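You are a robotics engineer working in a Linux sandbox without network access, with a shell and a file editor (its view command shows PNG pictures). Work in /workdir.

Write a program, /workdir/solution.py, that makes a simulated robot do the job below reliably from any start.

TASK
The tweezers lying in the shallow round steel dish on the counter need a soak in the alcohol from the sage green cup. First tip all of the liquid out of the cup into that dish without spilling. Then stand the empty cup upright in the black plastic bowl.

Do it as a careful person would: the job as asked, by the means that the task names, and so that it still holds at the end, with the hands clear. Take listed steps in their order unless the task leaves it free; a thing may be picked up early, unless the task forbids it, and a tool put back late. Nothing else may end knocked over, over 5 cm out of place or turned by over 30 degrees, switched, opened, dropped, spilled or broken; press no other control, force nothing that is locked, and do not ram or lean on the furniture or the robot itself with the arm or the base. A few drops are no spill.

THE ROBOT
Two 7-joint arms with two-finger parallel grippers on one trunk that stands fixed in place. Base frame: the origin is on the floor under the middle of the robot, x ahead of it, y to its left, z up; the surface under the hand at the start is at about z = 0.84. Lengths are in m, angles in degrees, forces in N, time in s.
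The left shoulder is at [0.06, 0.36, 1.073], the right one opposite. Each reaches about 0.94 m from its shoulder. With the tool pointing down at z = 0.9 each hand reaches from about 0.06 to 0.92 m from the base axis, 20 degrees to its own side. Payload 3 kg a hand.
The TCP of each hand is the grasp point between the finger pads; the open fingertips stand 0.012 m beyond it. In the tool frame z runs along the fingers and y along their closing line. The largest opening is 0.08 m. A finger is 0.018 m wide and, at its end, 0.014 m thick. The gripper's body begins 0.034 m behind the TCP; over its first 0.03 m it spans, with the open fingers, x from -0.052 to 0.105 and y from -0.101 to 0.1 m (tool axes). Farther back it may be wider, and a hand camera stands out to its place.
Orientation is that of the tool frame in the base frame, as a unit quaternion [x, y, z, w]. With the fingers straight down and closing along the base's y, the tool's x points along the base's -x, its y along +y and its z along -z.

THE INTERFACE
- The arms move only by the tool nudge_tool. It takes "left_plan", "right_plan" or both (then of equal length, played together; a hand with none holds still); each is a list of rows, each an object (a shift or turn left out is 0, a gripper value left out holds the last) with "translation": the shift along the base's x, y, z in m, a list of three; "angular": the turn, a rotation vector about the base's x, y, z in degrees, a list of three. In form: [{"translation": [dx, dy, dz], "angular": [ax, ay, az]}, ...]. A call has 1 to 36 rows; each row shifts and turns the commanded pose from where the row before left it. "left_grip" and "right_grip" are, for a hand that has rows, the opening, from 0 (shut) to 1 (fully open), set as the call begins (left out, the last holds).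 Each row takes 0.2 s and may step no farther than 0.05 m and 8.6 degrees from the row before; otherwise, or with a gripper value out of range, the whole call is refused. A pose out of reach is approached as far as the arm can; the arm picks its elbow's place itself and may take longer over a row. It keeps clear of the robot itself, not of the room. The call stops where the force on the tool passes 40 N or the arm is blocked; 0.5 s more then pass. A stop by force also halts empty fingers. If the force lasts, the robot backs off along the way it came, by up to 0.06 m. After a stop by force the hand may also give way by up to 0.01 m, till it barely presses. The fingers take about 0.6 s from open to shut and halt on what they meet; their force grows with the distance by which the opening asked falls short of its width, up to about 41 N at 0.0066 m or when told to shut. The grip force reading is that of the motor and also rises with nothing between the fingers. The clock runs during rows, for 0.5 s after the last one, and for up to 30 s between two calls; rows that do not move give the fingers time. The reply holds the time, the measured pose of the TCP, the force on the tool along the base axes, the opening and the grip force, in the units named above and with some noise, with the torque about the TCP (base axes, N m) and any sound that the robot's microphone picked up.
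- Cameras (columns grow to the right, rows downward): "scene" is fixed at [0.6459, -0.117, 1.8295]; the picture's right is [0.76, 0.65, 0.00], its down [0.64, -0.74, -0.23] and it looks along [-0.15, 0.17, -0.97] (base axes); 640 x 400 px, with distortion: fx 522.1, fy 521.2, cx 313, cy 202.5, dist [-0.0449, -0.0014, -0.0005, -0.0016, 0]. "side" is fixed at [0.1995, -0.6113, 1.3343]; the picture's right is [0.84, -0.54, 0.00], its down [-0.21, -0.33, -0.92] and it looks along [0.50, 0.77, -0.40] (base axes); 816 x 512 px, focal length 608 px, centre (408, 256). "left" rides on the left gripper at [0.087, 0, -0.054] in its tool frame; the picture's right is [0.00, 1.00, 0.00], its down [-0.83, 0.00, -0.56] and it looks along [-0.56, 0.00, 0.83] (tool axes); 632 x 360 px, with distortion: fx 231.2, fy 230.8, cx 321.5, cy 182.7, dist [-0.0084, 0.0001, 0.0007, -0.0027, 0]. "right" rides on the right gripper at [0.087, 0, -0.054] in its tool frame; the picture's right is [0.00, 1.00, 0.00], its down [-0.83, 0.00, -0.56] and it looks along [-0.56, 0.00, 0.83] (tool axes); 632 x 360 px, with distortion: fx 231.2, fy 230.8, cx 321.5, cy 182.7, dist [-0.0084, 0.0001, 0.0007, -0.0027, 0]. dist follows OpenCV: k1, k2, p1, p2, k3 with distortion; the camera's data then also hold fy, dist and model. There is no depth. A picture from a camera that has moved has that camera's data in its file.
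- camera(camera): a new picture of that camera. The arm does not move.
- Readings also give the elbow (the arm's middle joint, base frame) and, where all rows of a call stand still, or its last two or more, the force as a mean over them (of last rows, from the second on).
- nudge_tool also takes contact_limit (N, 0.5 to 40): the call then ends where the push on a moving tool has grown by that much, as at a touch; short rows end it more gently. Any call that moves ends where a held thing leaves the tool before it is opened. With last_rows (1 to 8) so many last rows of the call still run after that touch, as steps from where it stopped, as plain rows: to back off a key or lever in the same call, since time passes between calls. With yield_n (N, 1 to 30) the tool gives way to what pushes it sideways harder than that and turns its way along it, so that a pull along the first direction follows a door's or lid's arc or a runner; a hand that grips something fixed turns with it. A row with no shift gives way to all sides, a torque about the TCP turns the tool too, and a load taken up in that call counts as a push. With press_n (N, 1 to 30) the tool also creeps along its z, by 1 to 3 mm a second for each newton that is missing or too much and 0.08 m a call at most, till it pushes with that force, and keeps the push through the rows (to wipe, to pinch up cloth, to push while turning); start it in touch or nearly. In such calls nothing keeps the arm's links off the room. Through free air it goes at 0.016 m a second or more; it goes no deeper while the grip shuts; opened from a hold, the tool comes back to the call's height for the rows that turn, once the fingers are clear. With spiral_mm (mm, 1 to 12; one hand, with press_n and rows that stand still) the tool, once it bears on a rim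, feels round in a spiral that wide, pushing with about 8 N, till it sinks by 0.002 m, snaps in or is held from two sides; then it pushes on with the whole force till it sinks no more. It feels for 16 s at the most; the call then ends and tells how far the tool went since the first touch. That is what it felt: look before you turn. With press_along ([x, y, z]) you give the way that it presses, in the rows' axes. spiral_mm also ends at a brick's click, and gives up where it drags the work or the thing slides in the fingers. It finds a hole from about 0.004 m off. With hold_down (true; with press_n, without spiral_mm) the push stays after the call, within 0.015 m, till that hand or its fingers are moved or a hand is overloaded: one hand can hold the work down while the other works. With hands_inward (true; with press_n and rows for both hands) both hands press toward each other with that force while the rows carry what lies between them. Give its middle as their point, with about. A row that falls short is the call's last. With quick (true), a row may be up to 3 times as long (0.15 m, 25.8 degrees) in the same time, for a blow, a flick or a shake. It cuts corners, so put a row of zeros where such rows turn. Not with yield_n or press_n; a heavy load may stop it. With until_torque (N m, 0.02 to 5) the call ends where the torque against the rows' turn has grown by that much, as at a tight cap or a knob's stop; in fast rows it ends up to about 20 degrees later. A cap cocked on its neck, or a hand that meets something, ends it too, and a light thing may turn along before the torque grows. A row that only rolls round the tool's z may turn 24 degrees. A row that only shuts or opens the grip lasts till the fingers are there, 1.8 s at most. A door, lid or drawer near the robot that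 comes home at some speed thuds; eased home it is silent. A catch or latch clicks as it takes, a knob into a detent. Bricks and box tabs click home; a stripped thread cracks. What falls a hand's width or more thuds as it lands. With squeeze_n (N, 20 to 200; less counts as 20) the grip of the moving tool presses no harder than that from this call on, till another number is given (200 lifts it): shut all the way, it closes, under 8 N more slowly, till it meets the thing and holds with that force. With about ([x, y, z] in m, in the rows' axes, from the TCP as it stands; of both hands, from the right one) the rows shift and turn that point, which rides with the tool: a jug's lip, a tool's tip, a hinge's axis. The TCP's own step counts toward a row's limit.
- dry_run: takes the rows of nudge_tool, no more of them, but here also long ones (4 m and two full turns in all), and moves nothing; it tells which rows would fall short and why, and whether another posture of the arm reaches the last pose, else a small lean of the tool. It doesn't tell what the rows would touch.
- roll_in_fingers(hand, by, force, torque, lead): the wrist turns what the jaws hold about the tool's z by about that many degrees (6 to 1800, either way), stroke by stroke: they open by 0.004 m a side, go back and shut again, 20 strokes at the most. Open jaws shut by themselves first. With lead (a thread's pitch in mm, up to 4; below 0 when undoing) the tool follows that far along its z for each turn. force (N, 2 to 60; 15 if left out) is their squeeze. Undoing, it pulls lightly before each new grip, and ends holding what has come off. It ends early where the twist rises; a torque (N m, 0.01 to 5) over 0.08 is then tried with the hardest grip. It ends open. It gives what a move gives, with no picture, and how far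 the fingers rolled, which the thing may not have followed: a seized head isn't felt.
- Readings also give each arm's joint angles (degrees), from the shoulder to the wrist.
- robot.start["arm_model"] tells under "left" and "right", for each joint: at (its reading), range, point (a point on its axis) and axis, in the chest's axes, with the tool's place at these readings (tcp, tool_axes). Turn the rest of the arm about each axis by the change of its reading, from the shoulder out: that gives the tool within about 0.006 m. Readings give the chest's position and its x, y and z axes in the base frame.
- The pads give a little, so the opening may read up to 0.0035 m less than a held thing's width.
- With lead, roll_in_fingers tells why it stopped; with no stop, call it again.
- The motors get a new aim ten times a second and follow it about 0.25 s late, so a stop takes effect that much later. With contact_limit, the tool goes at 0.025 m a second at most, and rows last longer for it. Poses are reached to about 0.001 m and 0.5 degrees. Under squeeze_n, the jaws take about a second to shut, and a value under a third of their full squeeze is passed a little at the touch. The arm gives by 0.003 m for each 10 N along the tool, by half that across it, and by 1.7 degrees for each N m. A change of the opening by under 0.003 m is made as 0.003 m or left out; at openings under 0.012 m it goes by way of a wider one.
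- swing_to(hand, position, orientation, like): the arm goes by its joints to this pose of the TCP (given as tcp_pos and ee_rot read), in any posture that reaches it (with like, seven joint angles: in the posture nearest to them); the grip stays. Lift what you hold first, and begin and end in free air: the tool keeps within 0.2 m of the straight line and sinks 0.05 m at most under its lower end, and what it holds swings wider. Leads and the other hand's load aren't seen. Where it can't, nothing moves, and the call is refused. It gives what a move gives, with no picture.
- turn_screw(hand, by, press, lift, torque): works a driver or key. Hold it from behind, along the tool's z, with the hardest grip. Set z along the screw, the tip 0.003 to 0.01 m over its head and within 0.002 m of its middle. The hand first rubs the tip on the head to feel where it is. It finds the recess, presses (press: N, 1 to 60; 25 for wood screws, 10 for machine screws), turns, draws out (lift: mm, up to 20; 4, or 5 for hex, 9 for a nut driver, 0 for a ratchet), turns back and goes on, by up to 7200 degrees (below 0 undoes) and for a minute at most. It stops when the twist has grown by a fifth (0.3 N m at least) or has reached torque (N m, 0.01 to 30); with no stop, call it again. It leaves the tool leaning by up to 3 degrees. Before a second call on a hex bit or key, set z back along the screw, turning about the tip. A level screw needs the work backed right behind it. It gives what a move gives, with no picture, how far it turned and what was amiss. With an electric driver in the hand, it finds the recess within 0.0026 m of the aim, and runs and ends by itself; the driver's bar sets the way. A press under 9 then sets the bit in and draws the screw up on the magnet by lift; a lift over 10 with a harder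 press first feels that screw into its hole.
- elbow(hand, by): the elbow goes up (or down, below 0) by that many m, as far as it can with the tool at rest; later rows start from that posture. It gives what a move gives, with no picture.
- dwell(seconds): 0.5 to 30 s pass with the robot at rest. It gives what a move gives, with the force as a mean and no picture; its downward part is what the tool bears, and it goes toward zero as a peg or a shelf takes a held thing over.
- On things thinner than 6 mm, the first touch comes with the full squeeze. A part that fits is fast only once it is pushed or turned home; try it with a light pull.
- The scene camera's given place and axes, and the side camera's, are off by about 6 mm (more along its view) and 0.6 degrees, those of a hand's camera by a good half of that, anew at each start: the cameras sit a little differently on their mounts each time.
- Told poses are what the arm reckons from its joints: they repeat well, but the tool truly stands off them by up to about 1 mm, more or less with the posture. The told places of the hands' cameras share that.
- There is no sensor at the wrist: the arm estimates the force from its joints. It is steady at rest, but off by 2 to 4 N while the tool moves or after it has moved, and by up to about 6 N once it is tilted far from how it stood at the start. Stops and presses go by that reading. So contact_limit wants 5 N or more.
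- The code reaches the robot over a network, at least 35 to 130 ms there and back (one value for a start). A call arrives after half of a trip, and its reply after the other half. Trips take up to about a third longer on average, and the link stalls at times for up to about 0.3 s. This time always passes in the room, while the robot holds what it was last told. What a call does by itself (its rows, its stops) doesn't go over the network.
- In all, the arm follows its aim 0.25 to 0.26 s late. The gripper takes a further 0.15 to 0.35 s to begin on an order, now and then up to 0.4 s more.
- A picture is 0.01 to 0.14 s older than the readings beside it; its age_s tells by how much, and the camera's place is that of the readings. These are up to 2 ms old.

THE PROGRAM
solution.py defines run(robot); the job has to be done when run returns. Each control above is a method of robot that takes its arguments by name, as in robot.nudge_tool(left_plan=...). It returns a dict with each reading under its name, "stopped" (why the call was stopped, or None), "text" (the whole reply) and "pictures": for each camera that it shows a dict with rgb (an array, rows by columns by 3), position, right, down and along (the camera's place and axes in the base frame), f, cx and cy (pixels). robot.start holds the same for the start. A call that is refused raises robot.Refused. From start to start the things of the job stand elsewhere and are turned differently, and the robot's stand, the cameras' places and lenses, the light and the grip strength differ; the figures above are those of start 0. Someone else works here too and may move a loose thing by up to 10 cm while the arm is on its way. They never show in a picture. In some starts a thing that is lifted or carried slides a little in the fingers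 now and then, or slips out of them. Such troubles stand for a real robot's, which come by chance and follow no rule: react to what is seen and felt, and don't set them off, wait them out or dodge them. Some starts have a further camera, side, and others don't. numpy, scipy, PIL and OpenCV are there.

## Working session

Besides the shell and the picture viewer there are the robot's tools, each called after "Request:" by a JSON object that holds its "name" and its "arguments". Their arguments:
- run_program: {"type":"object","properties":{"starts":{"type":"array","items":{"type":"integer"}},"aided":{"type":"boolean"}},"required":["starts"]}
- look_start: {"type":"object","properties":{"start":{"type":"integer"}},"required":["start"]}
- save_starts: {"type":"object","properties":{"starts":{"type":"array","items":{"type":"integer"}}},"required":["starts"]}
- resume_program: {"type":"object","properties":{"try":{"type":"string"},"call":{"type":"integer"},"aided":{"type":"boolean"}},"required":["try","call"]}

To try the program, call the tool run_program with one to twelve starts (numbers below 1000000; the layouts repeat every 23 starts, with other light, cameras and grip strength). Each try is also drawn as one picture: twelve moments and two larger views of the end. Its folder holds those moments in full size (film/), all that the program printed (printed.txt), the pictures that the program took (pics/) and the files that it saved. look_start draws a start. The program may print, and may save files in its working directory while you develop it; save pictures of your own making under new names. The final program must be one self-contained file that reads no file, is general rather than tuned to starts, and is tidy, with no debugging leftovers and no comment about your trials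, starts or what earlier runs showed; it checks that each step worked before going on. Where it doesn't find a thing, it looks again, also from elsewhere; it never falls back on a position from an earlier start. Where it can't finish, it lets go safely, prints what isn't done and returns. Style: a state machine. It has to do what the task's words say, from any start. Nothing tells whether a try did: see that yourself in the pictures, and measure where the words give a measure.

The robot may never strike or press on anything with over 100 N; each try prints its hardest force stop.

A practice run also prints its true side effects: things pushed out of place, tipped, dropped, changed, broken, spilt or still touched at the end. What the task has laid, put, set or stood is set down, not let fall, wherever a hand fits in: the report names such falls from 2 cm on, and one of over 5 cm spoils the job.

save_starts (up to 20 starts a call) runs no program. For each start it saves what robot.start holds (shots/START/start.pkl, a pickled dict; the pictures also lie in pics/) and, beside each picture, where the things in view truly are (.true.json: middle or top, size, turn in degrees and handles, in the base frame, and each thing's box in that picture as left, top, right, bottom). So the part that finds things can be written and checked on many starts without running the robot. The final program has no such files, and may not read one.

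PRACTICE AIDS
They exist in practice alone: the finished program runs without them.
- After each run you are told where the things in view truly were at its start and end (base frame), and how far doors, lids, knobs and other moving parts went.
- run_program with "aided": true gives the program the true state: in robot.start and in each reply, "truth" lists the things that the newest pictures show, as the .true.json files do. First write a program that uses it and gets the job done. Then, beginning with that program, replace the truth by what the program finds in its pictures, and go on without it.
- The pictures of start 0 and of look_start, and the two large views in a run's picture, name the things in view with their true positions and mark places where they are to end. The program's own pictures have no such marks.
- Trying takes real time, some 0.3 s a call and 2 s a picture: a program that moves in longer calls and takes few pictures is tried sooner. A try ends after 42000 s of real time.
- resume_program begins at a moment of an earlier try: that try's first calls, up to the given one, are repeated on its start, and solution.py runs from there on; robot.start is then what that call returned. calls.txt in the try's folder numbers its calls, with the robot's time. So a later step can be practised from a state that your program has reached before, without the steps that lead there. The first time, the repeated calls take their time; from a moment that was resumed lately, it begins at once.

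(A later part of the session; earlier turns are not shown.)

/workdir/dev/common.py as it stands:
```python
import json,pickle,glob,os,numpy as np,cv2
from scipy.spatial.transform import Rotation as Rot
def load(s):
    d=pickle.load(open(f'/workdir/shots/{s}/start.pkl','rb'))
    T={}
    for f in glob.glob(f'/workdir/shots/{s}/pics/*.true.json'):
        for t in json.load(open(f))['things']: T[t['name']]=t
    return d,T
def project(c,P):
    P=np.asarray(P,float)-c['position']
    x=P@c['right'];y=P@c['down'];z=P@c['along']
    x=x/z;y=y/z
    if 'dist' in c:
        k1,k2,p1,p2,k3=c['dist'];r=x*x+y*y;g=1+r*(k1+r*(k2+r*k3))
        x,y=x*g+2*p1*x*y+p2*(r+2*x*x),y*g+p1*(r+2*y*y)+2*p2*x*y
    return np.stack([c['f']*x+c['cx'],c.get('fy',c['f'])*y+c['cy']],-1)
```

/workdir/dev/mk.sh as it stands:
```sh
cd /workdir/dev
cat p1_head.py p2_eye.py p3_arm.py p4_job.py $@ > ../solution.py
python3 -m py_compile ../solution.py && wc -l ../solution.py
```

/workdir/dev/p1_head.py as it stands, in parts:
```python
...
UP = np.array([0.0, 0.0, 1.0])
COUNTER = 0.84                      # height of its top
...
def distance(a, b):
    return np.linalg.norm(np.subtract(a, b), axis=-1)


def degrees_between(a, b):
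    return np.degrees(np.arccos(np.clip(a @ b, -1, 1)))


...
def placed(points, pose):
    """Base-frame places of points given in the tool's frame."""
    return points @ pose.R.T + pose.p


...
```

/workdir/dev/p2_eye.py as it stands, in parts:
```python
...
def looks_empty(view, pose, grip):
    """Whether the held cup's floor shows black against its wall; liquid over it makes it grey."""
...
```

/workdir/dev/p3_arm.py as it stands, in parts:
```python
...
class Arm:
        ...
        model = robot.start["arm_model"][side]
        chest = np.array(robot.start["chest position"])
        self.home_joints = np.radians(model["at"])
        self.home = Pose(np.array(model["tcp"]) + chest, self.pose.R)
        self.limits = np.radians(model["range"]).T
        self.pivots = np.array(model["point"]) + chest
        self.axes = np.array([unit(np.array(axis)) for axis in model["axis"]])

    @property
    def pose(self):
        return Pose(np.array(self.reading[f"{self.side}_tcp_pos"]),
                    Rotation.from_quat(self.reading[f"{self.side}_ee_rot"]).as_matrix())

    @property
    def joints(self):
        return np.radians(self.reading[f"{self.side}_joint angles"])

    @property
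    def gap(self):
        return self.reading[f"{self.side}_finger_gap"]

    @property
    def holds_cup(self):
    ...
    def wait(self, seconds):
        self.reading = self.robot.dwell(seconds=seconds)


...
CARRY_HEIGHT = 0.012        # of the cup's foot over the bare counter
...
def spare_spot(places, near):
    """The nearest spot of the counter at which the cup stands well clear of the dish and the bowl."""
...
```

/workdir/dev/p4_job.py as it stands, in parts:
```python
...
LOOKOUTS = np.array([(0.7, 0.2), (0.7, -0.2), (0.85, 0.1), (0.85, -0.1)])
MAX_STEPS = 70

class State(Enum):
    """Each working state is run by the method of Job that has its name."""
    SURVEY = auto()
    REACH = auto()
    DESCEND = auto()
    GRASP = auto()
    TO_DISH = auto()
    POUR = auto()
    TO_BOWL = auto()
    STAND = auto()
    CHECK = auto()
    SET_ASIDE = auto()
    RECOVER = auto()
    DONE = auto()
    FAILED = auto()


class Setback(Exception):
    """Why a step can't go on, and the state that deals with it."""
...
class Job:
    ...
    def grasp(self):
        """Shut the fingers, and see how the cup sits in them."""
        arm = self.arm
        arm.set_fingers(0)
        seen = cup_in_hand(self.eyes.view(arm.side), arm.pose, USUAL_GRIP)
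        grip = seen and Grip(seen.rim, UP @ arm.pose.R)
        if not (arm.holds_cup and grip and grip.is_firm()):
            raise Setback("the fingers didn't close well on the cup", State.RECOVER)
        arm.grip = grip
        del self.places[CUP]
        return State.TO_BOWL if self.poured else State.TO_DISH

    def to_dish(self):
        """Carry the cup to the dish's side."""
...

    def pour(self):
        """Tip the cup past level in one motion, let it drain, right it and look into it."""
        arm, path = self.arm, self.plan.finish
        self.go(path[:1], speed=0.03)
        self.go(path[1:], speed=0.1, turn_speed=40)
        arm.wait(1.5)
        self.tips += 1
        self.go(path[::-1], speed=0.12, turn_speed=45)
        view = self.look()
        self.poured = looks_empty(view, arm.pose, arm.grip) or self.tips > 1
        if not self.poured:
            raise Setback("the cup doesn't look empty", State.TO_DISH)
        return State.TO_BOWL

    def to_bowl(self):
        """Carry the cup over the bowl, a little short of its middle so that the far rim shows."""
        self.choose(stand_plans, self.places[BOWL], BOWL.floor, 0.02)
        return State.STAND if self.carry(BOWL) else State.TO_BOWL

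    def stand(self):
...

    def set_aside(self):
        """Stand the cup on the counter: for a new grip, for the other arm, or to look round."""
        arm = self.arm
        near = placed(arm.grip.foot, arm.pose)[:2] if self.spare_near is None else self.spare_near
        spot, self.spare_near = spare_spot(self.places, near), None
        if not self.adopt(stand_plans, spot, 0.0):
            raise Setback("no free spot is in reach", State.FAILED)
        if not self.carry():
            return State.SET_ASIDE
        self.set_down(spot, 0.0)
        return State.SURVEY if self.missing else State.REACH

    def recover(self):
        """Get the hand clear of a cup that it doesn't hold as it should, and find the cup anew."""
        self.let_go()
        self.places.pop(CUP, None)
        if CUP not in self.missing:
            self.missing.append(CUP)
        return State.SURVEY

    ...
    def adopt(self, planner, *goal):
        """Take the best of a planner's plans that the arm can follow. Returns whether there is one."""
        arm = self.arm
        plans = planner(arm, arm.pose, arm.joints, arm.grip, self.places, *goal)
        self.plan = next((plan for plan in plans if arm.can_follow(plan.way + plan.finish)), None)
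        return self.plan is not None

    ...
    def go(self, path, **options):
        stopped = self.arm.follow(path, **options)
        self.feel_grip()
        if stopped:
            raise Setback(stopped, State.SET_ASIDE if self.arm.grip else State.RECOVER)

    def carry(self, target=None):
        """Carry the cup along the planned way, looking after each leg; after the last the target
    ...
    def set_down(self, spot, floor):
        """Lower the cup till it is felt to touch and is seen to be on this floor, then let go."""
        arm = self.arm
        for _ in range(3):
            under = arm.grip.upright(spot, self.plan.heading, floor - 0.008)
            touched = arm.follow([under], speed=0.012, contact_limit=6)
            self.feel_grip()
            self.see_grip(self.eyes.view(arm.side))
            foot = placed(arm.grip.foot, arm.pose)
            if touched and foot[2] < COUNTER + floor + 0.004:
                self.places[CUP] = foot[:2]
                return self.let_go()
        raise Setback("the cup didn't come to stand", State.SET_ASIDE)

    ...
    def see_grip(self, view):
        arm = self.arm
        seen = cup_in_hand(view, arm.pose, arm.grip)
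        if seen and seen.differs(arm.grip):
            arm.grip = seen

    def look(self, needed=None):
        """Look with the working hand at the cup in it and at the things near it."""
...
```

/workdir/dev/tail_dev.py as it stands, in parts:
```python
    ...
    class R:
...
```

```bash
cd /workdir/runs; for s in 35 36 41 43; do echo "== $s"; cat 018_start$s/printed.txt; done; ls 018_start43; cat /workdir/dev/g1.py /workdir/dev/show.py /workdir/dev/pl.py
```

```text
== 35
>survey 0l [cup 3.7] [dish 3.8] [bowl 3.0] >reach 0l >descend 9l >grasp 18l >to_dish 20l [grip ([-8.0, -1.0, -12.0], 1)] >to_dish 25l TO_DISH: the cup has slid in the fingers
>set_aside 25l [grip ([0.0, 1.0, -12.0], 0)] >set_aside 28l >reach 42l >descend 44l >grasp 53l >to_dish 55l >pour 75l >to_bowl 93l >stand 99l >check 113l Done: the liquid is in the dish and the empty cup stands in the bowl.
== 36
>survey 0l [cup 3.9] [dish 4.0] [bowl 3.9] >reach 0l >descend 8l >grasp 16l >to_dish 18l [grip ([-2.0, 0.0, -14.0], 2)] >to_dish 22l TO_DISH: the cup has slid in the fingers
>set_aside 22l >reach 35l >descend 37l >grasp 44l >to_dish 46l >pour 48l >to_bowl 66l >stand 74l >check 88l Done: the liquid is in the dish and the empty cup stands in the bowl.
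== 41
>survey 0l [cup 3.9] [dish 3.3] [bowl 2.9] >reach 0l >descend 10l >grasp 17l >to_dish 19l [grip ([9.0, -1.0, -12.0], 0)] >to_dish 24l TO_DISH: the cup has slid in the fingers
>set_aside 24l [grip ([-1.0, -0.0, -13.0], 0)] >set_aside 26l >reach 38l >descend 40l >grasp 48l >to_dish 50l >pour 57l >to_bowl 74l >stand 84l >check 97l Done: the liquid is in the dish and the empty cup stands in the bowl.
== 43
>survey 0l [cup 3.9] [dish 3.7] [bowl 3.8] >reach 0l >descend 9l >grasp 16l >to_dish 19l [grip ([-2.0, 1.0, -12.0], 1)] >to_dish 23l TO_DISH: the cup has slid in the fingers
>set_aside 23l >reach 36l >descend 39l >grasp 46l >to_dish 48l [grip ([-4.0, 1.0, -12.0], 1)] >to_dish 53l TO_DISH: the cup has slid in the fingers
>set_aside 53l >reach 67l >descend 69l >grasp 77l >to_dish 80l [grip ([-5.0, -0.0, -13.0], 1)] >to_dish 83l TO_DISH: the cup has slid in the fingers
>set_aside 83l >reach 97l >descend 99l >grasp 107l >to_dish 109l >pour 112l POUR: the arm fell short of its path
>set_aside 131l SET_ASIDE: the arm fell short of its path
>set_aside 132l SET_ASIDE: the arm fell short of its path
>set_aside 134l [grip ([-2.0, 0.0, -18.0], 7)] >set_aside 135l SET_ASIDE: the arm fell short of its path
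>set_aside 138l SET_ASIDE: the arm fell short of its path
>set_aside 139l [grip ([-0.0, -1.0, -0.0], 9)] >reach 152l >descend 155l >grasp 163l >to_dish 166l TO_DISH: the arm fell short of its path
>set_aside 170l [grip ([2.0, 0.0, -18.0], 2)] >set_aside 172l SET_ASIDE: the arm fell short of its path
>set_aside 175l >reach 187l >descend 190l >grasp 198l >to_dish 200l >pour 203l >to_bowl 222l >stand 228l >check 242l Done: the liquid is in the dish and the empty cup stands in the bowl.
calls.txt
film
film.png
log.pkl
pics
printed.txt
solution.py
exec(open('pl.py').read())
run=sys.argv[1]; L=pickle.load(open(f'../runs/{run}/log.pkl','rb'))
for i,e in enumerate(L):
    if e['cam']!=e['side']: continue
    p,R,gap=e['hands'][e['side']]; pose=Pose(p,R)
    if e['grip']:
        G=Grip(*e['grip']); print(i,e['tag'],p.round(3),gap,'foot',(placed(G.foot,pose)-[0,0,COUNTER]).round(3),'tilt %.0f'%degrees_between(R@G.axis,UP),'head %.0f'%np.degrees(np.arctan2(R[1,2],R[0,2])))
import sys,pickle,numpy as np,logs
run=sys.argv[1]; L=pickle.load(open(f'../runs/{run}/log.pkl','rb'))
cams=sys.argv[2].split(',') if len(sys.argv)>2 else None
a,b=(int(sys.argv[3]),int(sys.argv[4])) if len(sys.argv)>4 else (0,999)
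ims=[]
for i,e in enumerate(L):
    c='hand' if e['cam']==e['side'] else e['cam']
    if cams and c not in cams or not a<=i<=b: continue
    p,R,gap=e['hands'][e['side']]
    print(i,e['tag'],e['cam'],p.round(3),gap)
    ims.append(logs.label(logs.pic(e)['rgb'],f"{i} {e['tag']} {e['cam']}"))
logs.sheet(ims,3,'a.png',w=520)
import sys,time,pickle
exec(open('p1_head.py').read()+open('p2_eye.py').read()+open('p3_arm.py').read()+open('p4_job.py').read())
import common,logs
NAMES={CUP:'sage tool cup',DISH:'steel instrument dish',BOWL:'black tint bowl'}
def tplace(T,shape):
    t=T.get(NAMES[shape])
    if not t: return None
    c=np.array(t['centre'][:2])
    if shape is BOWL: y=np.radians(t['yaw']); c=c-0.0115*np.array([np.cos(y),np.sin(y)])
    return c
class Fake:
    class Refused(Exception): pass
def setup(s):
    d,T=common.load(s); r=Fake(); r.start=d; job=Job(r); job.places={sh:tplace(T,sh) for sh in NAMES}; return job
```

```bash
cd /workdir/runs; sed -n 88,150p 018_start43/calls.txt | cut -c1-220; cd ../dev; python3 g1.py 018_start43
```

```text
88 99.3 s camera
89 101.0 s nudge_tool
90 101.1 s camera
91 102.8 s nudge_tool
92 102.9 s camera
93 106.6 s nudge_tool
94 106.8 s camera
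95 106.9 s camera
96 107.1 s camera
97 107.2 s camera
98 109.4 s nudge_tool
99 109.5 s camera
100 110.3 s dry_run
101 112.2 s nudge_tool
102 112.3 s camera
103 112.6 s camera
104 112.8 s camera
105 112.9 s camera
106 114.1 s nudge_tool
107 121.6 s nudge_tool
108 123.7 s dwell
109 130.6 s nudge_tool
110 130.7 s dry_run
111 132.4 s nudge_tool
112 132.5 s dry_run
113 133.6 s nudge_tool
114 133.7 s dry_run
115 134.8 s nudge_tool
116 134.9 s camera
117 135.2 s camera
118 135.4 s camera
119 135.6 s camera
120 135.9 s dry_run
121 137.7 s nudge_tool
122 137.9 s dry_run
123 139.3 s nudge_tool
124 139.5 s dry_run
125 140.7 s nudge_tool
126 140.8 s camera
127 141.2 s camera
128 141.4 s camera
129 141.5 s camera
130 144.8 s nudge_tool
131 145.0 s camera
132 147.2 s nudge_tool
133 150.6 s nudge_tool
134 152.5 s nudge_tool
135 155.1 s swing_to
136 155.2 s camera
137 156.9 s nudge_tool
138 157.0 s camera
139 158.7 s nudge_tool
140 158.9 s camera
141 159.0 s camera
142 159.2 s camera
143 159.3 s camera
144 163.1 s nudge_tool
145 163.2 s camera
146 163.4 s camera
147 163.6 s camera
148 163.7 s camera
149 165.9 s nudge_tool
150 166.1 s camera
9 to_dish [0.664 0.109 0.919] 0.0513 foot [0.666 0.11  0.012] tilt 0 head 18
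10 set_aside [0.663 0.11  0.933] 0.0513 foot [0.662 0.11  0.013] tilt 0 head 22
11 set_aside [0.663 0.11  0.92 ] 0.0513 foot [ 0.663  0.11  -0.001] tilt 0 head 23
17 to_dish [0.708 0.039 0.92 ] 0.0516 foot [0.71  0.039 0.013] tilt 0 head 10
21 set_aside [0.706 0.04  0.931] 0.0516 foot [0.704 0.04  0.012] tilt 0 head 4
25 set_aside [0.706 0.039 0.92 ] 0.0516 foot [0.705 0.039 0.001] tilt 0 head 4
37 to_dish [0.714 0.028 0.92 ] 0.0519 foot [0.716 0.029 0.012] tilt 0 head 10
41 set_aside [0.713 0.028 0.932] 0.0519 foot [0.71  0.028 0.012] tilt 0 head 3
45 set_aside [0.712 0.028 0.92 ] 0.0519 foot [ 0.709  0.028 -0.   ] tilt 0 head 3
54 to_dish [0.716 0.027 0.92 ] 0.0516 foot [0.717 0.028 0.011] tilt 0 head 10
58 set_aside [0.715 0.021 0.925] 0.0508 foot [0.718 0.022 0.017] tilt 0 head 18
62 set_aside [0.724 0.024 0.94 ] 0.0505 foot [0.723 0.025 0.013] tilt 0 head 18
66 set_aside [0.725 0.025 0.925] 0.0505 foot [ 0.724  0.025 -0.001] tilt 0 head 18
78 set_aside [0.719 0.029 0.926] 0.0505 foot [0.721 0.029 0.018] tilt 0 head 4
82 set_aside [0.72  0.02  0.935] 0.0505 foot [0.722 0.02  0.01 ] tilt 1 head 3
86 set_aside [0.72  0.019 0.925] 0.0505 foot [ 0.723  0.02  -0.   ] tilt 0 head 3
98 to_dish [0.714 0.028 0.921] 0.051 foot [0.716 0.029 0.012] tilt 0 head 11
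102 pour [0.714 0.029 0.922] 0.0508 foot [0.716 0.03  0.013] tilt 0 head 11
106 to_bowl [ 0.699 -0.044  0.921] 0.0508 foot [ 0.702 -0.044  0.012] tilt 0 head 9
107 to_bowl [ 0.672 -0.18   0.988] 0.0508 foot [ 0.675 -0.179  0.079] tilt 0 head 5
108 stand [ 0.693 -0.176  0.929] 0.0508 foot [ 0.695 -0.175  0.019] tilt 0 head 5
109 stand [ 0.693 -0.178  0.913] 0.0508 foot [ 0.695 -0.178  0.003] tilt 0 head 5
```

```bash
cd /workdir/dev; python3 - <<'E'
import re
s=open('p4_job.py').read()
s=s.replace('''MAX_STEPS = 70''','''MAX_STEPS = 100''')
s=s.replace('''    POUR = auto()
    TO_BOWL''','''    POUR = auto()
    INSPECT = auto()
    TO_BOWL''')
s=s.replace('''        return State.TO_BOWL if self.poured else State.TO_DISH

    def to_dish''','''        return State.INSPECT if self.tips else State.TO_DISH

    def to_dish''')
old=s[s.index('    def pour(self):'):s.index('    def to_bowl(self):')]
new='''    def pour(self):
        """Tip the cup past level in one motion, let it drain and right it."""
        path = self.plan.finish
        self.go(path[:1], speed=0.03)
        self.go(path[1:], speed=0.1, turn_speed=40)
        self.arm.wait(1.5)
        self.tips += 1
        self.go(path[::-1], speed=0.12, turn_speed=45)
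        return State.INSPECT

    def inspect(self):
        """Look into the tipped cup. If it doesn't look empty, it is tipped a second time."""
        view = self.look()
        self.poured = self.poured or self.tips > 1 or looks_empty(view, self.arm.pose, self.arm.grip)
        if not self.poured:
            raise Setback("the cup doesn't look empty", State.TO_DISH)
        return State.TO_BOWL

'''
s=s.replace(old,new)
old=s[s.index('    def set_aside(self):'):s.index('    def recover(self):')]
new='''    def set_aside(self):
        """Stand the cup on the counter: for a new grip, for the other arm, or to look round."""
        arm = self.arm
        self.see_grip(self.eyes.view(arm.side))
        foot = placed(arm.grip.foot, arm.pose)
        spot = spare_spot(self.places, foot[:2] if self.spare_near is None else self.spare_near)
        upright = degrees_between(arm.pose.R @ arm.grip.axis, UP) < 12
        if not upright or distance(foot, np.r_[spot, COUNTER]) > CARRY_HEIGHT + 0.004:
            if not self.adopt(stand_plans, spot, 0.0):
                self.spare_near = None
                raise Setback("no free spot is in reach", State.FAILED)
            if not self.carry():
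                return State.SET_ASIDE
        self.spare_near = None
        self.set_down(spot, 0.0)
        return State.SURVEY if self.missing else State.REACH

'''
s=s.replace(old,new)
s=s.replace("under = arm.grip.upright(spot, self.plan.heading, floor - 0.008)","under = arm.grip.upright(spot, arm.heading, floor - 0.008)")
open('p4_job.py','w').write(s)
s=open('p3_arm.py').read()
s=s.replace('''    @property
    def joints(self):''','''    @property
    def heading(self):
        x, y, _ = self.pose.R[:, 2]
        return np.arctan2(y, x)

    @property
    def joints(self):''')
open('p3_arm.py','w').write(s)
E
sed -n '/def set_aside/,/def recover/p' p4_job.py
```

```text
    def set_aside(self):
        """Stand the cup on the counter: for a new grip, for the other arm, or to look round."""
        arm = self.arm
        self.see_grip(self.eyes.view(arm.side))
        foot = placed(arm.grip.foot, arm.pose)
        spot = spare_spot(self.places, foot[:2] if self.spare_near is None else self.spare_near)
        upright = degrees_between(arm.pose.R @ arm.grip.axis, UP) < 12
        if not upright or distance(foot, np.r_[spot, COUNTER]) > CARRY_HEIGHT + 0.004:
            if not self.adopt(stand_plans, spot, 0.0):
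                self.spare_near = None
                raise Setback("no free spot is in reach", State.FAILED)
            if not self.carry():
                return State.SET_ASIDE
        self.spare_near = None
        self.set_down(spot, 0.0)
        return State.SURVEY if self.missing else State.REACH

    def recover(self):
```

```bash
cd /workdir/dev; python3 - <<'E'
s=open('p4_job.py').read()
old=s[s.index('    def set_aside(self):'):s.index('    def recover(self):')]
new='''    def set_aside(self):
        """Stand the cup on the counter: for a new grip, for the other arm, or to look round."""
        arm = self.arm
        self.see_grip(self.eyes.view(arm.side))
        foot = placed(arm.grip.foot, arm.pose)
        spot = spare_spot(self.places, foot[:2] if self.spare_near is None else self.spare_near)
        self.spare_near = None
        upright = degrees_between(arm.pose.R @ arm.grip.axis, UP) < 12
        if not upright or distance(foot, np.r_[spot, COUNTER]) > CARRY_HEIGHT + 0.004:
            if not self.adopt(stand_plans, spot, 0.0):
                raise Setback("no free spot is in reach", State.FAILED)
            if not self.carry():
                return State.SET_ASIDE
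        self.set_down(spot, 0.0)
        return State.SURVEY if self.missing else State.REACH

'''
s=s.replace(old,new)
open('p4_job.py','w').write(s)
E
sh mk.sh tail_dev.py
```

```text
1076 ../solution.py
```

Request:
{"name": "run_program", "arguments": {"starts": [43,35,44,45,46,47,48,49,50,51,52,53]}}

```text
start 43: the program ran to its end; ended at 68 s after 52 calls; force stops 0; side effects: none; picture: runs/019_start43/film.png
truly, at the start (base frame, m): sage tool cup middle [0.618, 0.182, 0.882], turned -23.0 degrees; steel instrument dish middle [0.8, 0.1, 0.856], turned 0.0 degrees; black tint bowl middle [0.699, -0.167, 0.868], turned 60.0 degrees; sprung leg of the tweezers middle [0.798, 0.103, 0.848], turned to 0.0 degrees (shut 0.0, open 5.0); steel tweezers middle [0.8, 0.098, 0.848], turned 0.0 degrees
truly, at the end (base frame, m): sage tool cup middle [0.696, -0.178, 0.886], turned -25.0 degrees; steel instrument dish middle [0.8, 0.1, 0.856], turned 0.0 degrees; black tint bowl middle [0.699, -0.167, 0.868], turned 60.0 degrees; nail drill switch middle [0.873, -0.208, 0.865], slid to 0.0 (shut 0.0, open 0.012); cordless nail drill middle [0.905, -0.214, 0.851], turned -100.0 degrees; steel tweezers middle [0.8, 0.098, 0.848], turned 0.0 degrees; sprung leg of the tweezers middle [0.798, 0.103, 0.848], turned to 0.0 degrees (shut 0.0, open 5.0); honey wax cartridge middle [1.04, -0.21, 0.908], turned -90.0 degrees; gold bangle middle [0.88, -0.43, 0.843], turned 0.0 degrees; new brush head middle [0.973, -0.44, 0.894], turned -90.0 degrees; cleaner start key middle [1.026, -0.366, 0.882], slid to -0.0 (shut 0.0, open 0.002); worn brush head middle [0.988, -0.51, 1.039], turned -90.0 degrees; rose wax cartridge middle [1.1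, -0.21, 0.908], turned -90.0 degrees
truly, parts that move: sprung leg of the tweezers turns from 0 (shut) to 5 (open) degrees: 0 at the start, 0 to 0 on the way, 0 at the end; nail drill switch slides from 0 (shut) to 12 (open) mm: 0 at the start, 0 to 0 on the way, 0 at the end; wax heater switch slides from 0 (shut) to 12 (open) mm: 0 at the start, 0 to 0 on the way, 0 at the end; one-minute key slides from 0 (shut) to 2 (open) mm: -0 at the start, -0 to -0 on the way, -0 at the end; half-minute key slides from 0 (shut) to 2 (open) mm: -0 at the start, -0 to -0 on the way, -0 at the end; cleaner start key slides from 0 (shut) to 2 (open) mm: -0 at the start, -0 to -0 on the way, -0 at the end
>survey 0l [cup 3.9] [dish 3.7] [bowl 3.8] >reach 0l >descend 8l >grasp 16l >to_dish 18l >pour 28l >inspect 47l >to_bowl 47l >stand 54l >check 68l Done: the liquid is in the dish and the empty cup stands in the bowl.

start 35: the program ran to its end; ended at 82 s after 82 calls; force stops 0; side effects: none; picture: runs/019_start35/film.png
truly, at the start (base frame, m): sage tool cup middle [0.654, 0.225, 0.882], turned 69.0 degrees; steel instrument dish middle [0.8, 0.1, 0.856], turned 0.0 degrees; black tint bowl middle [0.628, 0.075, 0.868], turned -58.0 degrees
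truly, at the end (base frame, m): sage tool cup middle [0.623, 0.085, 0.886], turned 86.0 degrees; steel instrument dish middle [0.8, 0.1, 0.856], turned 0.0 degrees; black tint bowl middle [0.628, 0.075, 0.868], turned -58.0 degrees; steel tweezers middle [0.8, 0.098, 0.848], turned 0.0 degrees; sprung leg of the tweezers middle [0.798, 0.103, 0.848], turned to 0.0 degrees (shut 0.0, open 5.0); nail drill switch middle [0.873, -0.208, 0.865], slid to 0.0 (shut 0.0, open 0.012)
truly, parts that move: sprung leg of the tweezers turns from 0 (shut) to 5 (open) degrees: 0 at the start, 0 to 0 on the way, 0 at the end; top counter drawer slides from 0 (shut) to 380 (open) mm: 0 at the start, 0 to 0 on the way, 0 at the end; one-minute key slides from 0 (shut) to 2 (open) mm: -0 at the start, -0 to -0 on the way, -0 at the end; half-minute key slides from 0 (shut) to 2 (open) mm: -0 at the start, -0 to -0 on the way, -0 at the end; nail drill switch slides from 0 (shut) to 12 (open) mm: 0 at the start, 0 to 0 on the way, 0 at the end; wax heater switch slides from 0 (shut) to 12 (open) mm: 0 at the start, 0 to 0 on the way, 0 at the end
>survey 0l [cup 3.7] [dish 3.8] [bowl 3.0] >reach 0l >descend 8l >grasp 17l >to_dish 20l >pour 44l >inspect 62l >to_bowl 62l >stand 68l >check 82l Done: the liquid is in the dish and the empty cup stands in the bowl.

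start 44: the program ran to its end; ended at 76 s after 54 calls; force stops 0; side effects: none; picture: runs/019_start44/film.png
truly, at the start (base frame, m): sage tool cup middle [0.761, 0.196, 0.882], turned 128.0 degrees; steel instrument dish middle [0.8, 0.0, 0.856], turned 0.0 degrees; black tint bowl middle [0.658, -0.342, 0.868], turned 98.0 degrees; nail drill switch middle [0.873, -0.308, 0.865], slid to 0.0 (shut 0.0, open 0.012); sprung leg of the tweezers middle [0.798, 0.003, 0.848], turned to 0.0 degrees (shut 0.0, open 5.0); steel tweezers middle [0.8, -0.002, 0.848], turned 0.0 degrees
truly, at the end (base frame, m): sage tool cup middle [0.663, -0.357, 0.886], turned 25.0 degrees; steel instrument dish middle [0.8, 0.0, 0.856], turned 0.0 degrees; black tint bowl middle [0.659, -0.342, 0.868], turned 98.0 degrees; nail drill switch middle [0.873, -0.308, 0.865], slid to 0.0 (shut 0.0, open 0.012); cordless nail drill middle [0.905, -0.314, 0.851], turned -100.0 degrees; gold bangle middle [0.88, -0.53, 0.843], turned 0.0 degrees; new brush head middle [0.973, -0.54, 0.894], turned -90.0 degrees; honey wax cartridge middle [1.04, -0.31, 0.908], turned -90.0 degrees; cleaner start key middle [1.026, -0.466, 0.882], slid to -0.0 (shut 0.0, open 0.002); brush head stand middle [0.975, -0.54, 0.854], turned -90.0 degrees; steel tweezers middle [0.8, -0.002, 0.848], turned 0.0 degrees
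truly, parts that move: nail drill switch slides from 0 (shut) to 12 (open) mm: 0 at the start, 0 to 0 on the way, 0 at the end; sprung leg of the tweezers turns from 0 (shut) to 5 (open) degrees: 0 at the start, 0 to 0 on the way, -0 at the end; half-minute key slides from 0 (shut) to 2 (open) mm: -0 at the start, -0 to -0 on the way, -0 at the end; one-minute key slides from 0 (shut) to 2 (open) mm: -0 at the start, -0 to -0 on the way, -0 at the end; top counter drawer slides from 0 (shut) to 380 (open) mm: 0 at the start, 0 to 0 on the way, 0 at the end; hair dryer switch slides from 0 (shut) to 24 (open) mm: -0 at the start, -0 to -0 on the way, -0 at the end; wax heater switch slides from 0 (shut) to 12 (open) mm: 0 at the start, 0 to 0 on the way, 0 at the end; cleaner start key slides from 0 (shut) to 2 (open) mm: -0 at the start, -0 to -0 on the way, -0 at the end
>survey 0l [cup 4.0] [dish 3.9] [bowl 3.4] >reach 0l >descend 11r >grasp 20r >to_dish 23r >pour 34r >inspect 52r >to_bowl 52r >stand 62r >check 76r Done: the liquid is in the dish and the empty cup stands in the bowl.

start 45: the program ran to its end; ended at 70 s after 54 calls; force stops 0; side effects: none; picture: runs/019_start45/film.png
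truly, at the start (base frame, m): sage tool cup middle [0.683, 0.324, 0.882], turned -71.0 degrees; steel instrument dish middle [0.8, 0.05, 0.856], turned 0.0 degrees; black tint bowl middle [0.67, -0.142, 0.868], turned -27.0 degrees
truly, at the end (base frame, m): sage tool cup middle [0.664, -0.136, 0.886], turned -98.0 degrees; steel instrument dish middle [0.8, 0.05, 0.856], turned 0.0 degrees; black tint bowl middle [0.67, -0.142, 0.868], turned -27.0 degrees; nail drill switch middle [0.873, -0.258, 0.865], slid to 0.0 (shut 0.0, open 0.012); steel tweezers middle [0.8, 0.048, 0.848], turned 0.0 degrees; sprung leg of the tweezers middle [0.798, 0.053, 0.848], turned to 0.0 degrees (shut 0.0, open 5.0); cordless nail drill middle [0.905, -0.264, 0.851], turned -100.0 degrees; honey wax cartridge middle [1.04, -0.26, 0.908], turned -90.0 degrees
truly, parts that move: sprung leg of the tweezers turns from 0 (shut) to 5 (open) degrees: 0 at the start, 0 to 0 on the way, 0 at the end; top counter drawer slides from 0 (shut) to 380 (open) mm: 0 at the start, 0 to 0 on the way, 0 at the end; hair dryer switch slides from 0 (shut) to 24 (open) mm: -0 at the start, -0 to -0 on the way, -0 at the end; nail drill switch slides from 0 (shut) to 12 (open) mm: 0 at the start, 0 to 0 on the way, 0 at the end
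>survey 0l [cup 4.0] [dish 3.7] [bowl 4.0] >reach 0l >descend 8l >grasp 15l >to_dish 17l >pour 32l >inspect 50l >to_bowl 50l >stand 56l >check 70l Done: the liquid is in the dish and the empty cup stands in the bowl.

start 46: the program ran to its end; ended at 66 s after 47 calls; force stops 0; side effects: none; picture: runs/019_start46/film.png
truly, at the start (base frame, m): sage tool cup middle [0.657, 0.153, 0.882], turned 169.0 degrees; steel instrument dish middle [0.8, 0.05, 0.856], turned 0.0 degrees; black tint bowl middle [0.61, -0.197, 0.868], turned 3.0 degrees
truly, at the end (base frame, m): sage tool cup middle [0.599, -0.197, 0.886], turned 157.0 degrees; steel instrument dish middle [0.8, 0.05, 0.856], turned 0.0 degrees; black tint bowl middle [0.61, -0.197, 0.868], turned 3.0 degrees; nail drill switch middle [0.873, -0.258, 0.865], slid to 0.0 (shut 0.0, open 0.012); cordless nail drill middle [0.905, -0.264, 0.851], turned -100.0 degrees; steel tweezers middle [0.8, 0.048, 0.848], turned 0.0 degrees; sprung leg of the tweezers middle [0.798, 0.053, 0.848], turned to 0.0 degrees (shut 0.0, open 5.0)
truly, parts that move: sprung leg of the tweezers turns from 0 (shut) to 5 (open) degrees: 0 at the start, 0 to 0 on the way, 0 at the end; top counter drawer slides from 0 (shut) to 380 (open) mm: 0 at the start, 0 to 0 on the way, 0 at the end; nail drill switch slides from 0 (shut) to 12 (open) mm: 0 at the start, 0 to 0 on the way, 0 at the end
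>survey 0l [cup 3.4] [dish 3.9] [bowl 3.6] >reach 0l >descend 8l >grasp 16l >to_dish 18l >pour 26l >inspect 44l >to_bowl 44l >stand 52l >check 66l Done: the liquid is in the dish and the empty cup stands in the bowl.

start 47: the program ran to its end; ended at 4 s after 5 calls; force stops 0; side effects: none; picture: runs/019_start47/film.png
truly, at the start (base frame, m): sage tool cup middle [0.972, 0.181, 0.882], turned 148.0 degrees; steel instrument dish middle [0.8, 0.05, 0.856], turned 0.0 degrees; black tint bowl middle [0.607, -0.164, 0.868], turned 100.0 degrees; nail drill switch middle [0.873, -0.258, 0.865], slid to 0.0 (shut 0.0, open 0.012); cordless nail drill middle [0.905, -0.264, 0.851], turned -100.0 degrees; yellow hair tie middle [0.85, 0.41, 0.842], turned 0.0 degrees
truly, at the end (base frame, m): sage tool cup middle [0.972, 0.181, 0.882], turned 148.0 degrees; steel instrument dish middle [0.8, 0.05, 0.856], turned 0.0 degrees; black tint bowl middle [0.607, -0.164, 0.868], turned 100.0 degrees; nail drill switch middle [0.873, -0.258, 0.865], slid to 0.0 (shut 0.0, open 0.012); cordless nail drill middle [0.905, -0.264, 0.851], turned -100.0 degrees; yellow hair tie middle [0.85, 0.41, 0.842], turned 0.0 degrees
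truly, parts that move: nail drill switch slides from 0 (shut) to 12 (open) mm: 0 at the start, 0 to 0 on the way, 0 at the end
>survey 0l [cup 3.3] [dish 3.3] [bowl 3.1] >reach 0l REACH: neither arm reaches the cup
Not done: the liquid hasn't been tipped into the dish.
Not done: the cup hasn't been stood in the bowl.

start 48: the program ran to its end; ended at 58 s after 39 calls; force stops 0; side effects: none; picture: runs/019_start48/film.png
truly, at the start (base frame, m): sage tool cup middle [0.667, 0.039, 0.882], turned 146.0 degrees; steel instrument dish middle [0.85, 0.05, 0.856], turned 0.0 degrees; black tint bowl middle [0.751, -0.16, 0.868], turned 31.0 degrees
truly, at the end (base frame, m): sage tool cup middle [0.743, -0.166, 0.886], turned 141.0 degrees; steel instrument dish middle [0.85, 0.05, 0.856], turned 0.0 degrees; black tint bowl middle [0.751, -0.16, 0.868], turned 31.0 degrees; nail drill switch middle [0.923, -0.258, 0.865], slid to 0.0 (shut 0.0, open 0.012); cordless nail drill middle [0.955, -0.264, 0.851], turned -100.0 degrees; steel tweezers middle [0.85, 0.048, 0.848], turned 0.0 degrees; sprung leg of the tweezers middle [0.848, 0.053, 0.848], turned to 0.0 degrees (shut 0.0, open 5.0); honey wax cartridge middle [1.09, -0.26, 0.908], turned -90.0 degrees; gold bangle middle [0.93, -0.48, 0.843], turned 0.0 degrees; wax heater switch middle [1.125, -0.135, 0.867], slid to 0.0 (shut 0.0, open 0.012)
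truly, parts that move: sprung leg of the tweezers turns from 0 (shut) to 5 (open) degrees: 0 at the start, 0 to 0 on the way, 0 at the end; nail drill switch slides from 0 (shut) to 12 (open) mm: 0 at the start, 0 to 0 on the way, 0 at the end; wax heater switch slides from 0 (shut) to 12 (open) mm: 0 at the start, 0 to 0 on the way, 0 at the end; one-minute key slides from 0 (shut) to 2 (open) mm: -0 at the start, -0 to -0 on the way, -0 at the end; half-minute key slides from 0 (shut) to 2 (open) mm: -0 at the start, -0 to -0 on the way, -0 at the end
>survey 0l [cup 4.0] [dish 4.0] [bowl 3.7] >reach 0l >descend 8l >grasp 15l >to_dish 18l >pour 22l >inspect 39l >to_bowl 39l >stand 44l >check 58l Done: the liquid is in the dish and the empty cup stands in the bowl.

start 49: the program ran to its end; ended at 62 s after 41 calls; force stops 0; side effects: none; picture: runs/019_start49/film.png
truly, at the start (base frame, m): sage tool cup middle [0.695, 0.173, 0.882], turned -76.0 degrees; steel instrument dish middle [0.85, 0.05, 0.856], turned 0.0 degrees; black tint bowl middle [0.715, -0.154, 0.868], turned -57.0 degrees
truly, at the end (base frame, m): sage tool cup middle [0.711, -0.143, 0.886], turned -98.0 degrees; steel instrument dish middle [0.85, 0.05, 0.856], turned 0.0 degrees; black tint bowl middle [0.715, -0.154, 0.868], turned -57.0 degrees; nail drill switch middle [0.923, -0.258, 0.865], slid to 0.0 (shut 0.0, open 0.012); steel tweezers middle [0.85, 0.048, 0.848], turned 0.0 degrees; sprung leg of the tweezers middle [0.848, 0.053, 0.848], turned to 0.0 degrees (shut 0.0, open 5.0); cordless nail drill middle [0.955, -0.264, 0.851], turned -100.0 degrees; honey wax cartridge middle [1.09, -0.26, 0.908], turned -90.0 degrees
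truly, parts that move: sprung leg of the tweezers turns from 0 (shut) to 5 (open) degrees: 0 at the start, 0 to 0 on the way, 0 at the end; top counter drawer slides from 0 (shut) to 380 (open) mm: 0 at the start, 0 to 0 on the way, 0 at the end; nail drill switch slides from 0 (shut) to 12 (open) mm: 0 at the start, 0 to 0 on the way, 0 at the end; one-minute key slides from 0 (shut) to 2 (open) mm: -0 at the start, -0 to -0 on the way, -0 at the end; wax heater switch slides from 0 (shut) to 12 (open) mm: 0 at the start, 0 to 0 on the way, 0 at the end; half-minute key slides from 0 (shut) to 2 (open) mm: -0 at the start, -0 to -0 on the way, -0 at the end
>survey 0l [cup 3.9] [dish 3.9] [bowl 3.4] >reach 0l >descend 8l >grasp 15l >to_dish 18l >pour 25l >inspect 42l >to_bowl 42l >stand 48l >check 62l Done: the liquid is in the dish and the empty cup stands in the bowl.

start 50: the program ran to its end; ended at 64 s after 43 calls; force stops 0; side effects: none; picture: runs/019_start50/film.png
truly, at the start (base frame, m): sage tool cup middle [0.638, 0.082, 0.882], turned -1.0 degrees; steel instrument dish middle [0.8, 0.0, 0.856], turned 0.0 degrees; black tint bowl middle [0.623, -0.295, 0.868], turned 142.0 degrees; yellow hair tie middle [0.85, 0.36, 0.842], turned 0.0 degrees; big kabuki brush middle [0.892, 0.278, 0.853], turned -90.0 degrees; sprung leg of the tweezers middle [0.798, 0.003, 0.848], turned to 0.0 degrees (shut 0.0, open 5.0)
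truly, at the end (base frame, m): sage tool cup middle [0.633, -0.303, 0.886], turned -21.0 degrees; steel instrument dish middle [0.8, 0.0, 0.856], turned 0.0 degrees; black tint bowl middle [0.623, -0.295, 0.868], turned 142.0 degrees; nail drill switch middle [0.873, -0.308, 0.865], slid to 0.0 (shut 0.0, open 0.012); cordless nail drill middle [0.905, -0.314, 0.851], turned -100.0 degrees; gold bangle middle [0.88, -0.53, 0.843], turned 0.0 degrees; steel tweezers middle [0.8, -0.002, 0.848], turned 0.0 degrees; sprung leg of the tweezers middle [0.798, 0.003, 0.848], turned to 0.0 degrees (shut 0.0, open 5.0); honey wax cartridge middle [1.04, -0.31, 0.908], turned -90.0 degrees
truly, parts that move: sprung leg of the tweezers turns from 0 (shut) to 5 (open) degrees: 0 at the start, 0 to 0 on the way, 0 at the end; nail drill switch slides from 0 (shut) to 12 (open) mm: 0 at the start, 0 to 0 on the way, 0 at the end; one-minute key slides from 0 (shut) to 2 (open) mm: -0 at the start, -0 to -0 on the way, -0 at the end; half-minute key slides from 0 (shut) to 2 (open) mm: -0 at the start, -0 to -0 on the way, -0 at the end; wax heater switch slides from 0 (shut) to 12 (open) mm: 0 at the start, 0 to 0 on the way, 0 at the end; cleaner start key slides from 0 (shut) to 2 (open) mm: -0 at the start, -0 to -0 on the way, -0 at the end
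>survey 0l [cup 4.0] [dish 3.8] [bowl 2.9] >reach 0l >descend 8r >grasp 16r >to_dish 18r >pour 22r >inspect 39r >to_bowl 39r >stand 50r >check 64r Done: the liquid is in the dish and the empty cup stands in the bowl.

start 51: the program ran to its end; ended at 73 s after 67 calls; force stops 0; side effects: none; picture: runs/019_start51/film.png
truly, at the start (base frame, m): sage tool cup middle [0.675, 0.198, 0.882], turned -58.0 degrees; steel instrument dish middle [0.8, 0.1, 0.856], turned 0.0 degrees; black tint bowl middle [0.626, -0.008, 0.868], turned -63.0 degrees
truly, at the end (base frame, m): sage tool cup middle [0.624, 0.003, 0.886], turned -49.0 degrees; steel instrument dish middle [0.8, 0.1, 0.856], turned 0.0 degrees; black tint bowl middle [0.626, -0.008, 0.868], turned -63.0 degrees; steel tweezers middle [0.8, 0.098, 0.848], turned 0.0 degrees; sprung leg of the tweezers middle [0.798, 0.103, 0.848], turned to 0.0 degrees (shut 0.0, open 5.0); nail drill switch middle [0.873, -0.208, 0.865], slid to 0.0 (shut 0.0, open 0.012); cordless nail drill middle [0.905, -0.214, 0.851], turned -100.0 degrees
truly, parts that move: sprung leg of the tweezers turns from 0 (shut) to 5 (open) degrees: 0 at the start, 0 to 0 on the way, 0 at the end; one-minute key slides from 0 (shut) to 2 (open) mm: -0 at the start, -0 to -0 on the way, -0 at the end; half-minute key slides from 0 (shut) to 2 (open) mm: -0 at the start, -0 to -0 on the way, -0 at the end; top counter drawer slides from 0 (shut) to 380 (open) mm: 0 at the start, 0 to 0 on the way, 0 at the end; nail drill switch slides from 0 (shut) to 12 (open) mm: 0 at the start, 0 to 0 on the way, 0 at the end; wax heater switch slides from 0 (shut) to 12 (open) mm: 0 at the start, 0 to 0 on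 the way, 0 at the end
>survey 0l [cup 4.0] [dish 3.9] [bowl 3.7] >reach 0l >descend 8l >grasp 17l >to_dish 20l >pour 34l >inspect 52l >to_bowl 52l >stand 59l >check 73l Done: the liquid is in the dish and the empty cup stands in the bowl.

start 52: the program ran to its end; ended at 68 s after 52 calls; force stops 0; side effects: none; picture: runs/019_start52/film.png
truly, at the start (base frame, m): sage tool cup middle [0.836, 0.124, 0.882], turned 66.0 degrees; steel instrument dish middle [0.8, 0.0, 0.856], turned 0.0 degrees; black tint bowl middle [0.605, -0.15, 0.868], turned -81.0 degrees
truly, at the end (base frame, m): sage tool cup middle [0.603, -0.138, 0.886], turned 65.0 degrees; steel instrument dish middle [0.8, 0.0, 0.856], turned 0.0 degrees; black tint bowl middle [0.605, -0.15, 0.868], turned -81.0 degrees; steel tweezers middle [0.8, -0.002, 0.848], turned 0.0 degrees; sprung leg of the tweezers middle [0.798, 0.003, 0.848], turned to 0.0 degrees (shut 0.0, open 5.0); nail drill switch middle [0.873, -0.308, 0.865], slid to 0.0 (shut 0.0, open 0.012); cordless nail drill middle [0.905, -0.314, 0.851], turned -100.0 degrees
truly, parts that move: sprung leg of the tweezers turns from 0 (shut) to 5 (open) degrees: 0 at the start, 0 to 0 on the way, 0 at the end; one-minute key slides from 0 (shut) to 2 (open) mm: -0 at the start, -0 to -0 on the way, -0 at the end; half-minute key slides from 0 (shut) to 2 (open) mm: -0 at the start, -0 to -0 on the way, -0 at the end; wax heater switch slides from 0 (shut) to 12 (open) mm: 0 at the start, 0 to 0 on the way, 0 at the end; top counter drawer slides from 0 (shut) to 380 (open) mm: 0 at the start, 0 to 0 on the way, 0 at the end; nail drill switch slides from 0 (shut) to 12 (open) mm: 0 at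 the start, 0 to 0 on the way, 0 at the end
>survey 0l [cup 4.0] [dish 4.0] [bowl 4.0] >reach 0l >descend 9l >grasp 16l >to_dish 18l >pour 30l >inspect 48l >to_bowl 48l >stand 54l >check 68l Done: the liquid is in the dish and the empty cup stands in the bowl.

start 53: the program ran to its end; ended at 66 s after 46 calls; force stops 0; side effects: none; picture: runs/019_start53/film.png
truly, at the start (base frame, m): sage tool cup middle [0.938, 0.221, 0.882], turned -91.0 degrees; steel instrument dish middle [0.85, 0.05, 0.856], turned 0.0 degrees; black tint bowl middle [0.708, -0.105, 0.868], turned 118.0 degrees; nail drill switch middle [0.923, -0.258, 0.865], slid to 0.0 (shut 0.0, open 0.012)
truly, at the end (base frame, m): sage tool cup middle [0.715, -0.117, 0.886], turned -128.0 degrees; steel instrument dish middle [0.85, 0.05, 0.856], turned 0.0 degrees; black tint bowl middle [0.708, -0.105, 0.868], turned 118.0 degrees; steel tweezers middle [0.85, 0.048, 0.848], turned 0.0 degrees; sprung leg of the tweezers middle [0.848, 0.053, 0.848], turned to 0.0 degrees (shut 0.0, open 5.0); nail drill switch middle [0.923, -0.258, 0.865], slid to 0.0 (shut 0.0, open 0.012); cordless nail drill middle [0.955, -0.264, 0.851], turned -100.0 degrees; honey wax cartridge middle [1.09, -0.26, 0.908], turned -90.0 degrees
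truly, parts that move: nail drill switch slides from 0 (shut) to 12 (open) mm: 0 at the start, 0 to 0 on the way, 0 at the end; half-minute key slides from 0 (shut) to 2 (open) mm: -0 at the start, -0 to -0 on the way, -0 at the end; one-minute key slides from 0 (shut) to 2 (open) mm: -0 at the start, -0 to -0 on the way, -0 at the end; sprung leg of the tweezers turns from 0 (shut) to 5 (open) degrees: 0 at the start, 0 to 0 on the way, 0 at the end; top counter drawer slides from 0 (shut) to 380 (open) mm: 0 at the start, 0 to 0 on the way, 0 at the end; wax heater switch slides from 0 (shut) to 12 (open) mm: 0 at the start, 0 to 0 on the way, 0 at the end
>survey 0l [cup 3.5] [dish 3.9] [bowl 3.4] >reach 0l >descend 9l >grasp 17l >to_dish 19l >pour 30l >inspect 47l >to_bowl 47l >stand 53l >check 66l Done: the liquid is in the dish and the empty cup stands in the bowl.
```

View /workdir/runs/019_start47/film.png

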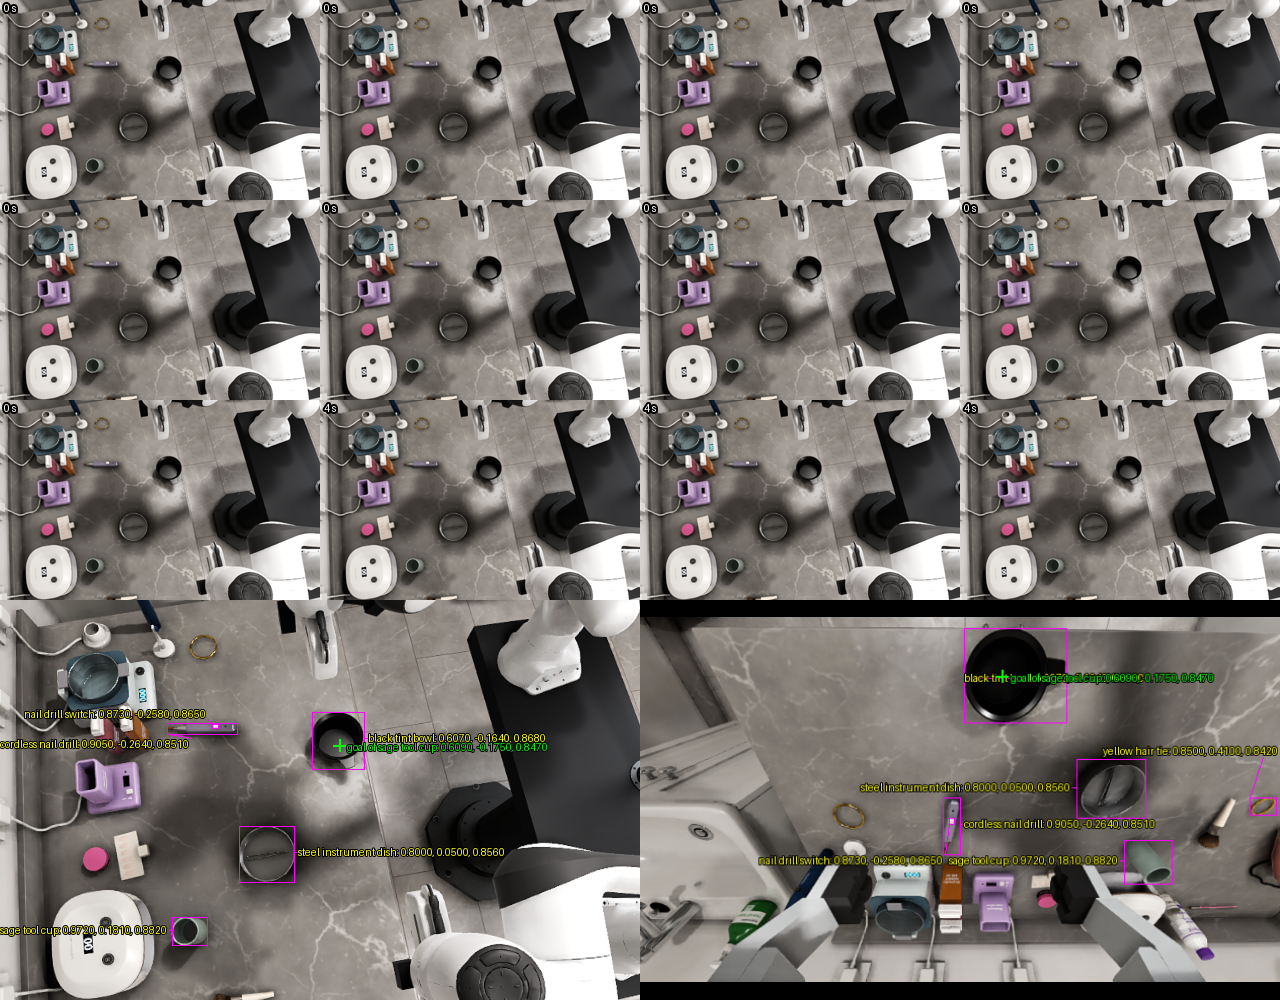

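Request:
{"name": "save_starts", "arguments": {"starts": [47]}}

```text
shots/47: start.pkl, pics/000_scene.true.json, pics/000_right.true.json, pics/000_left.true.json, pics/000_side.true.json
```

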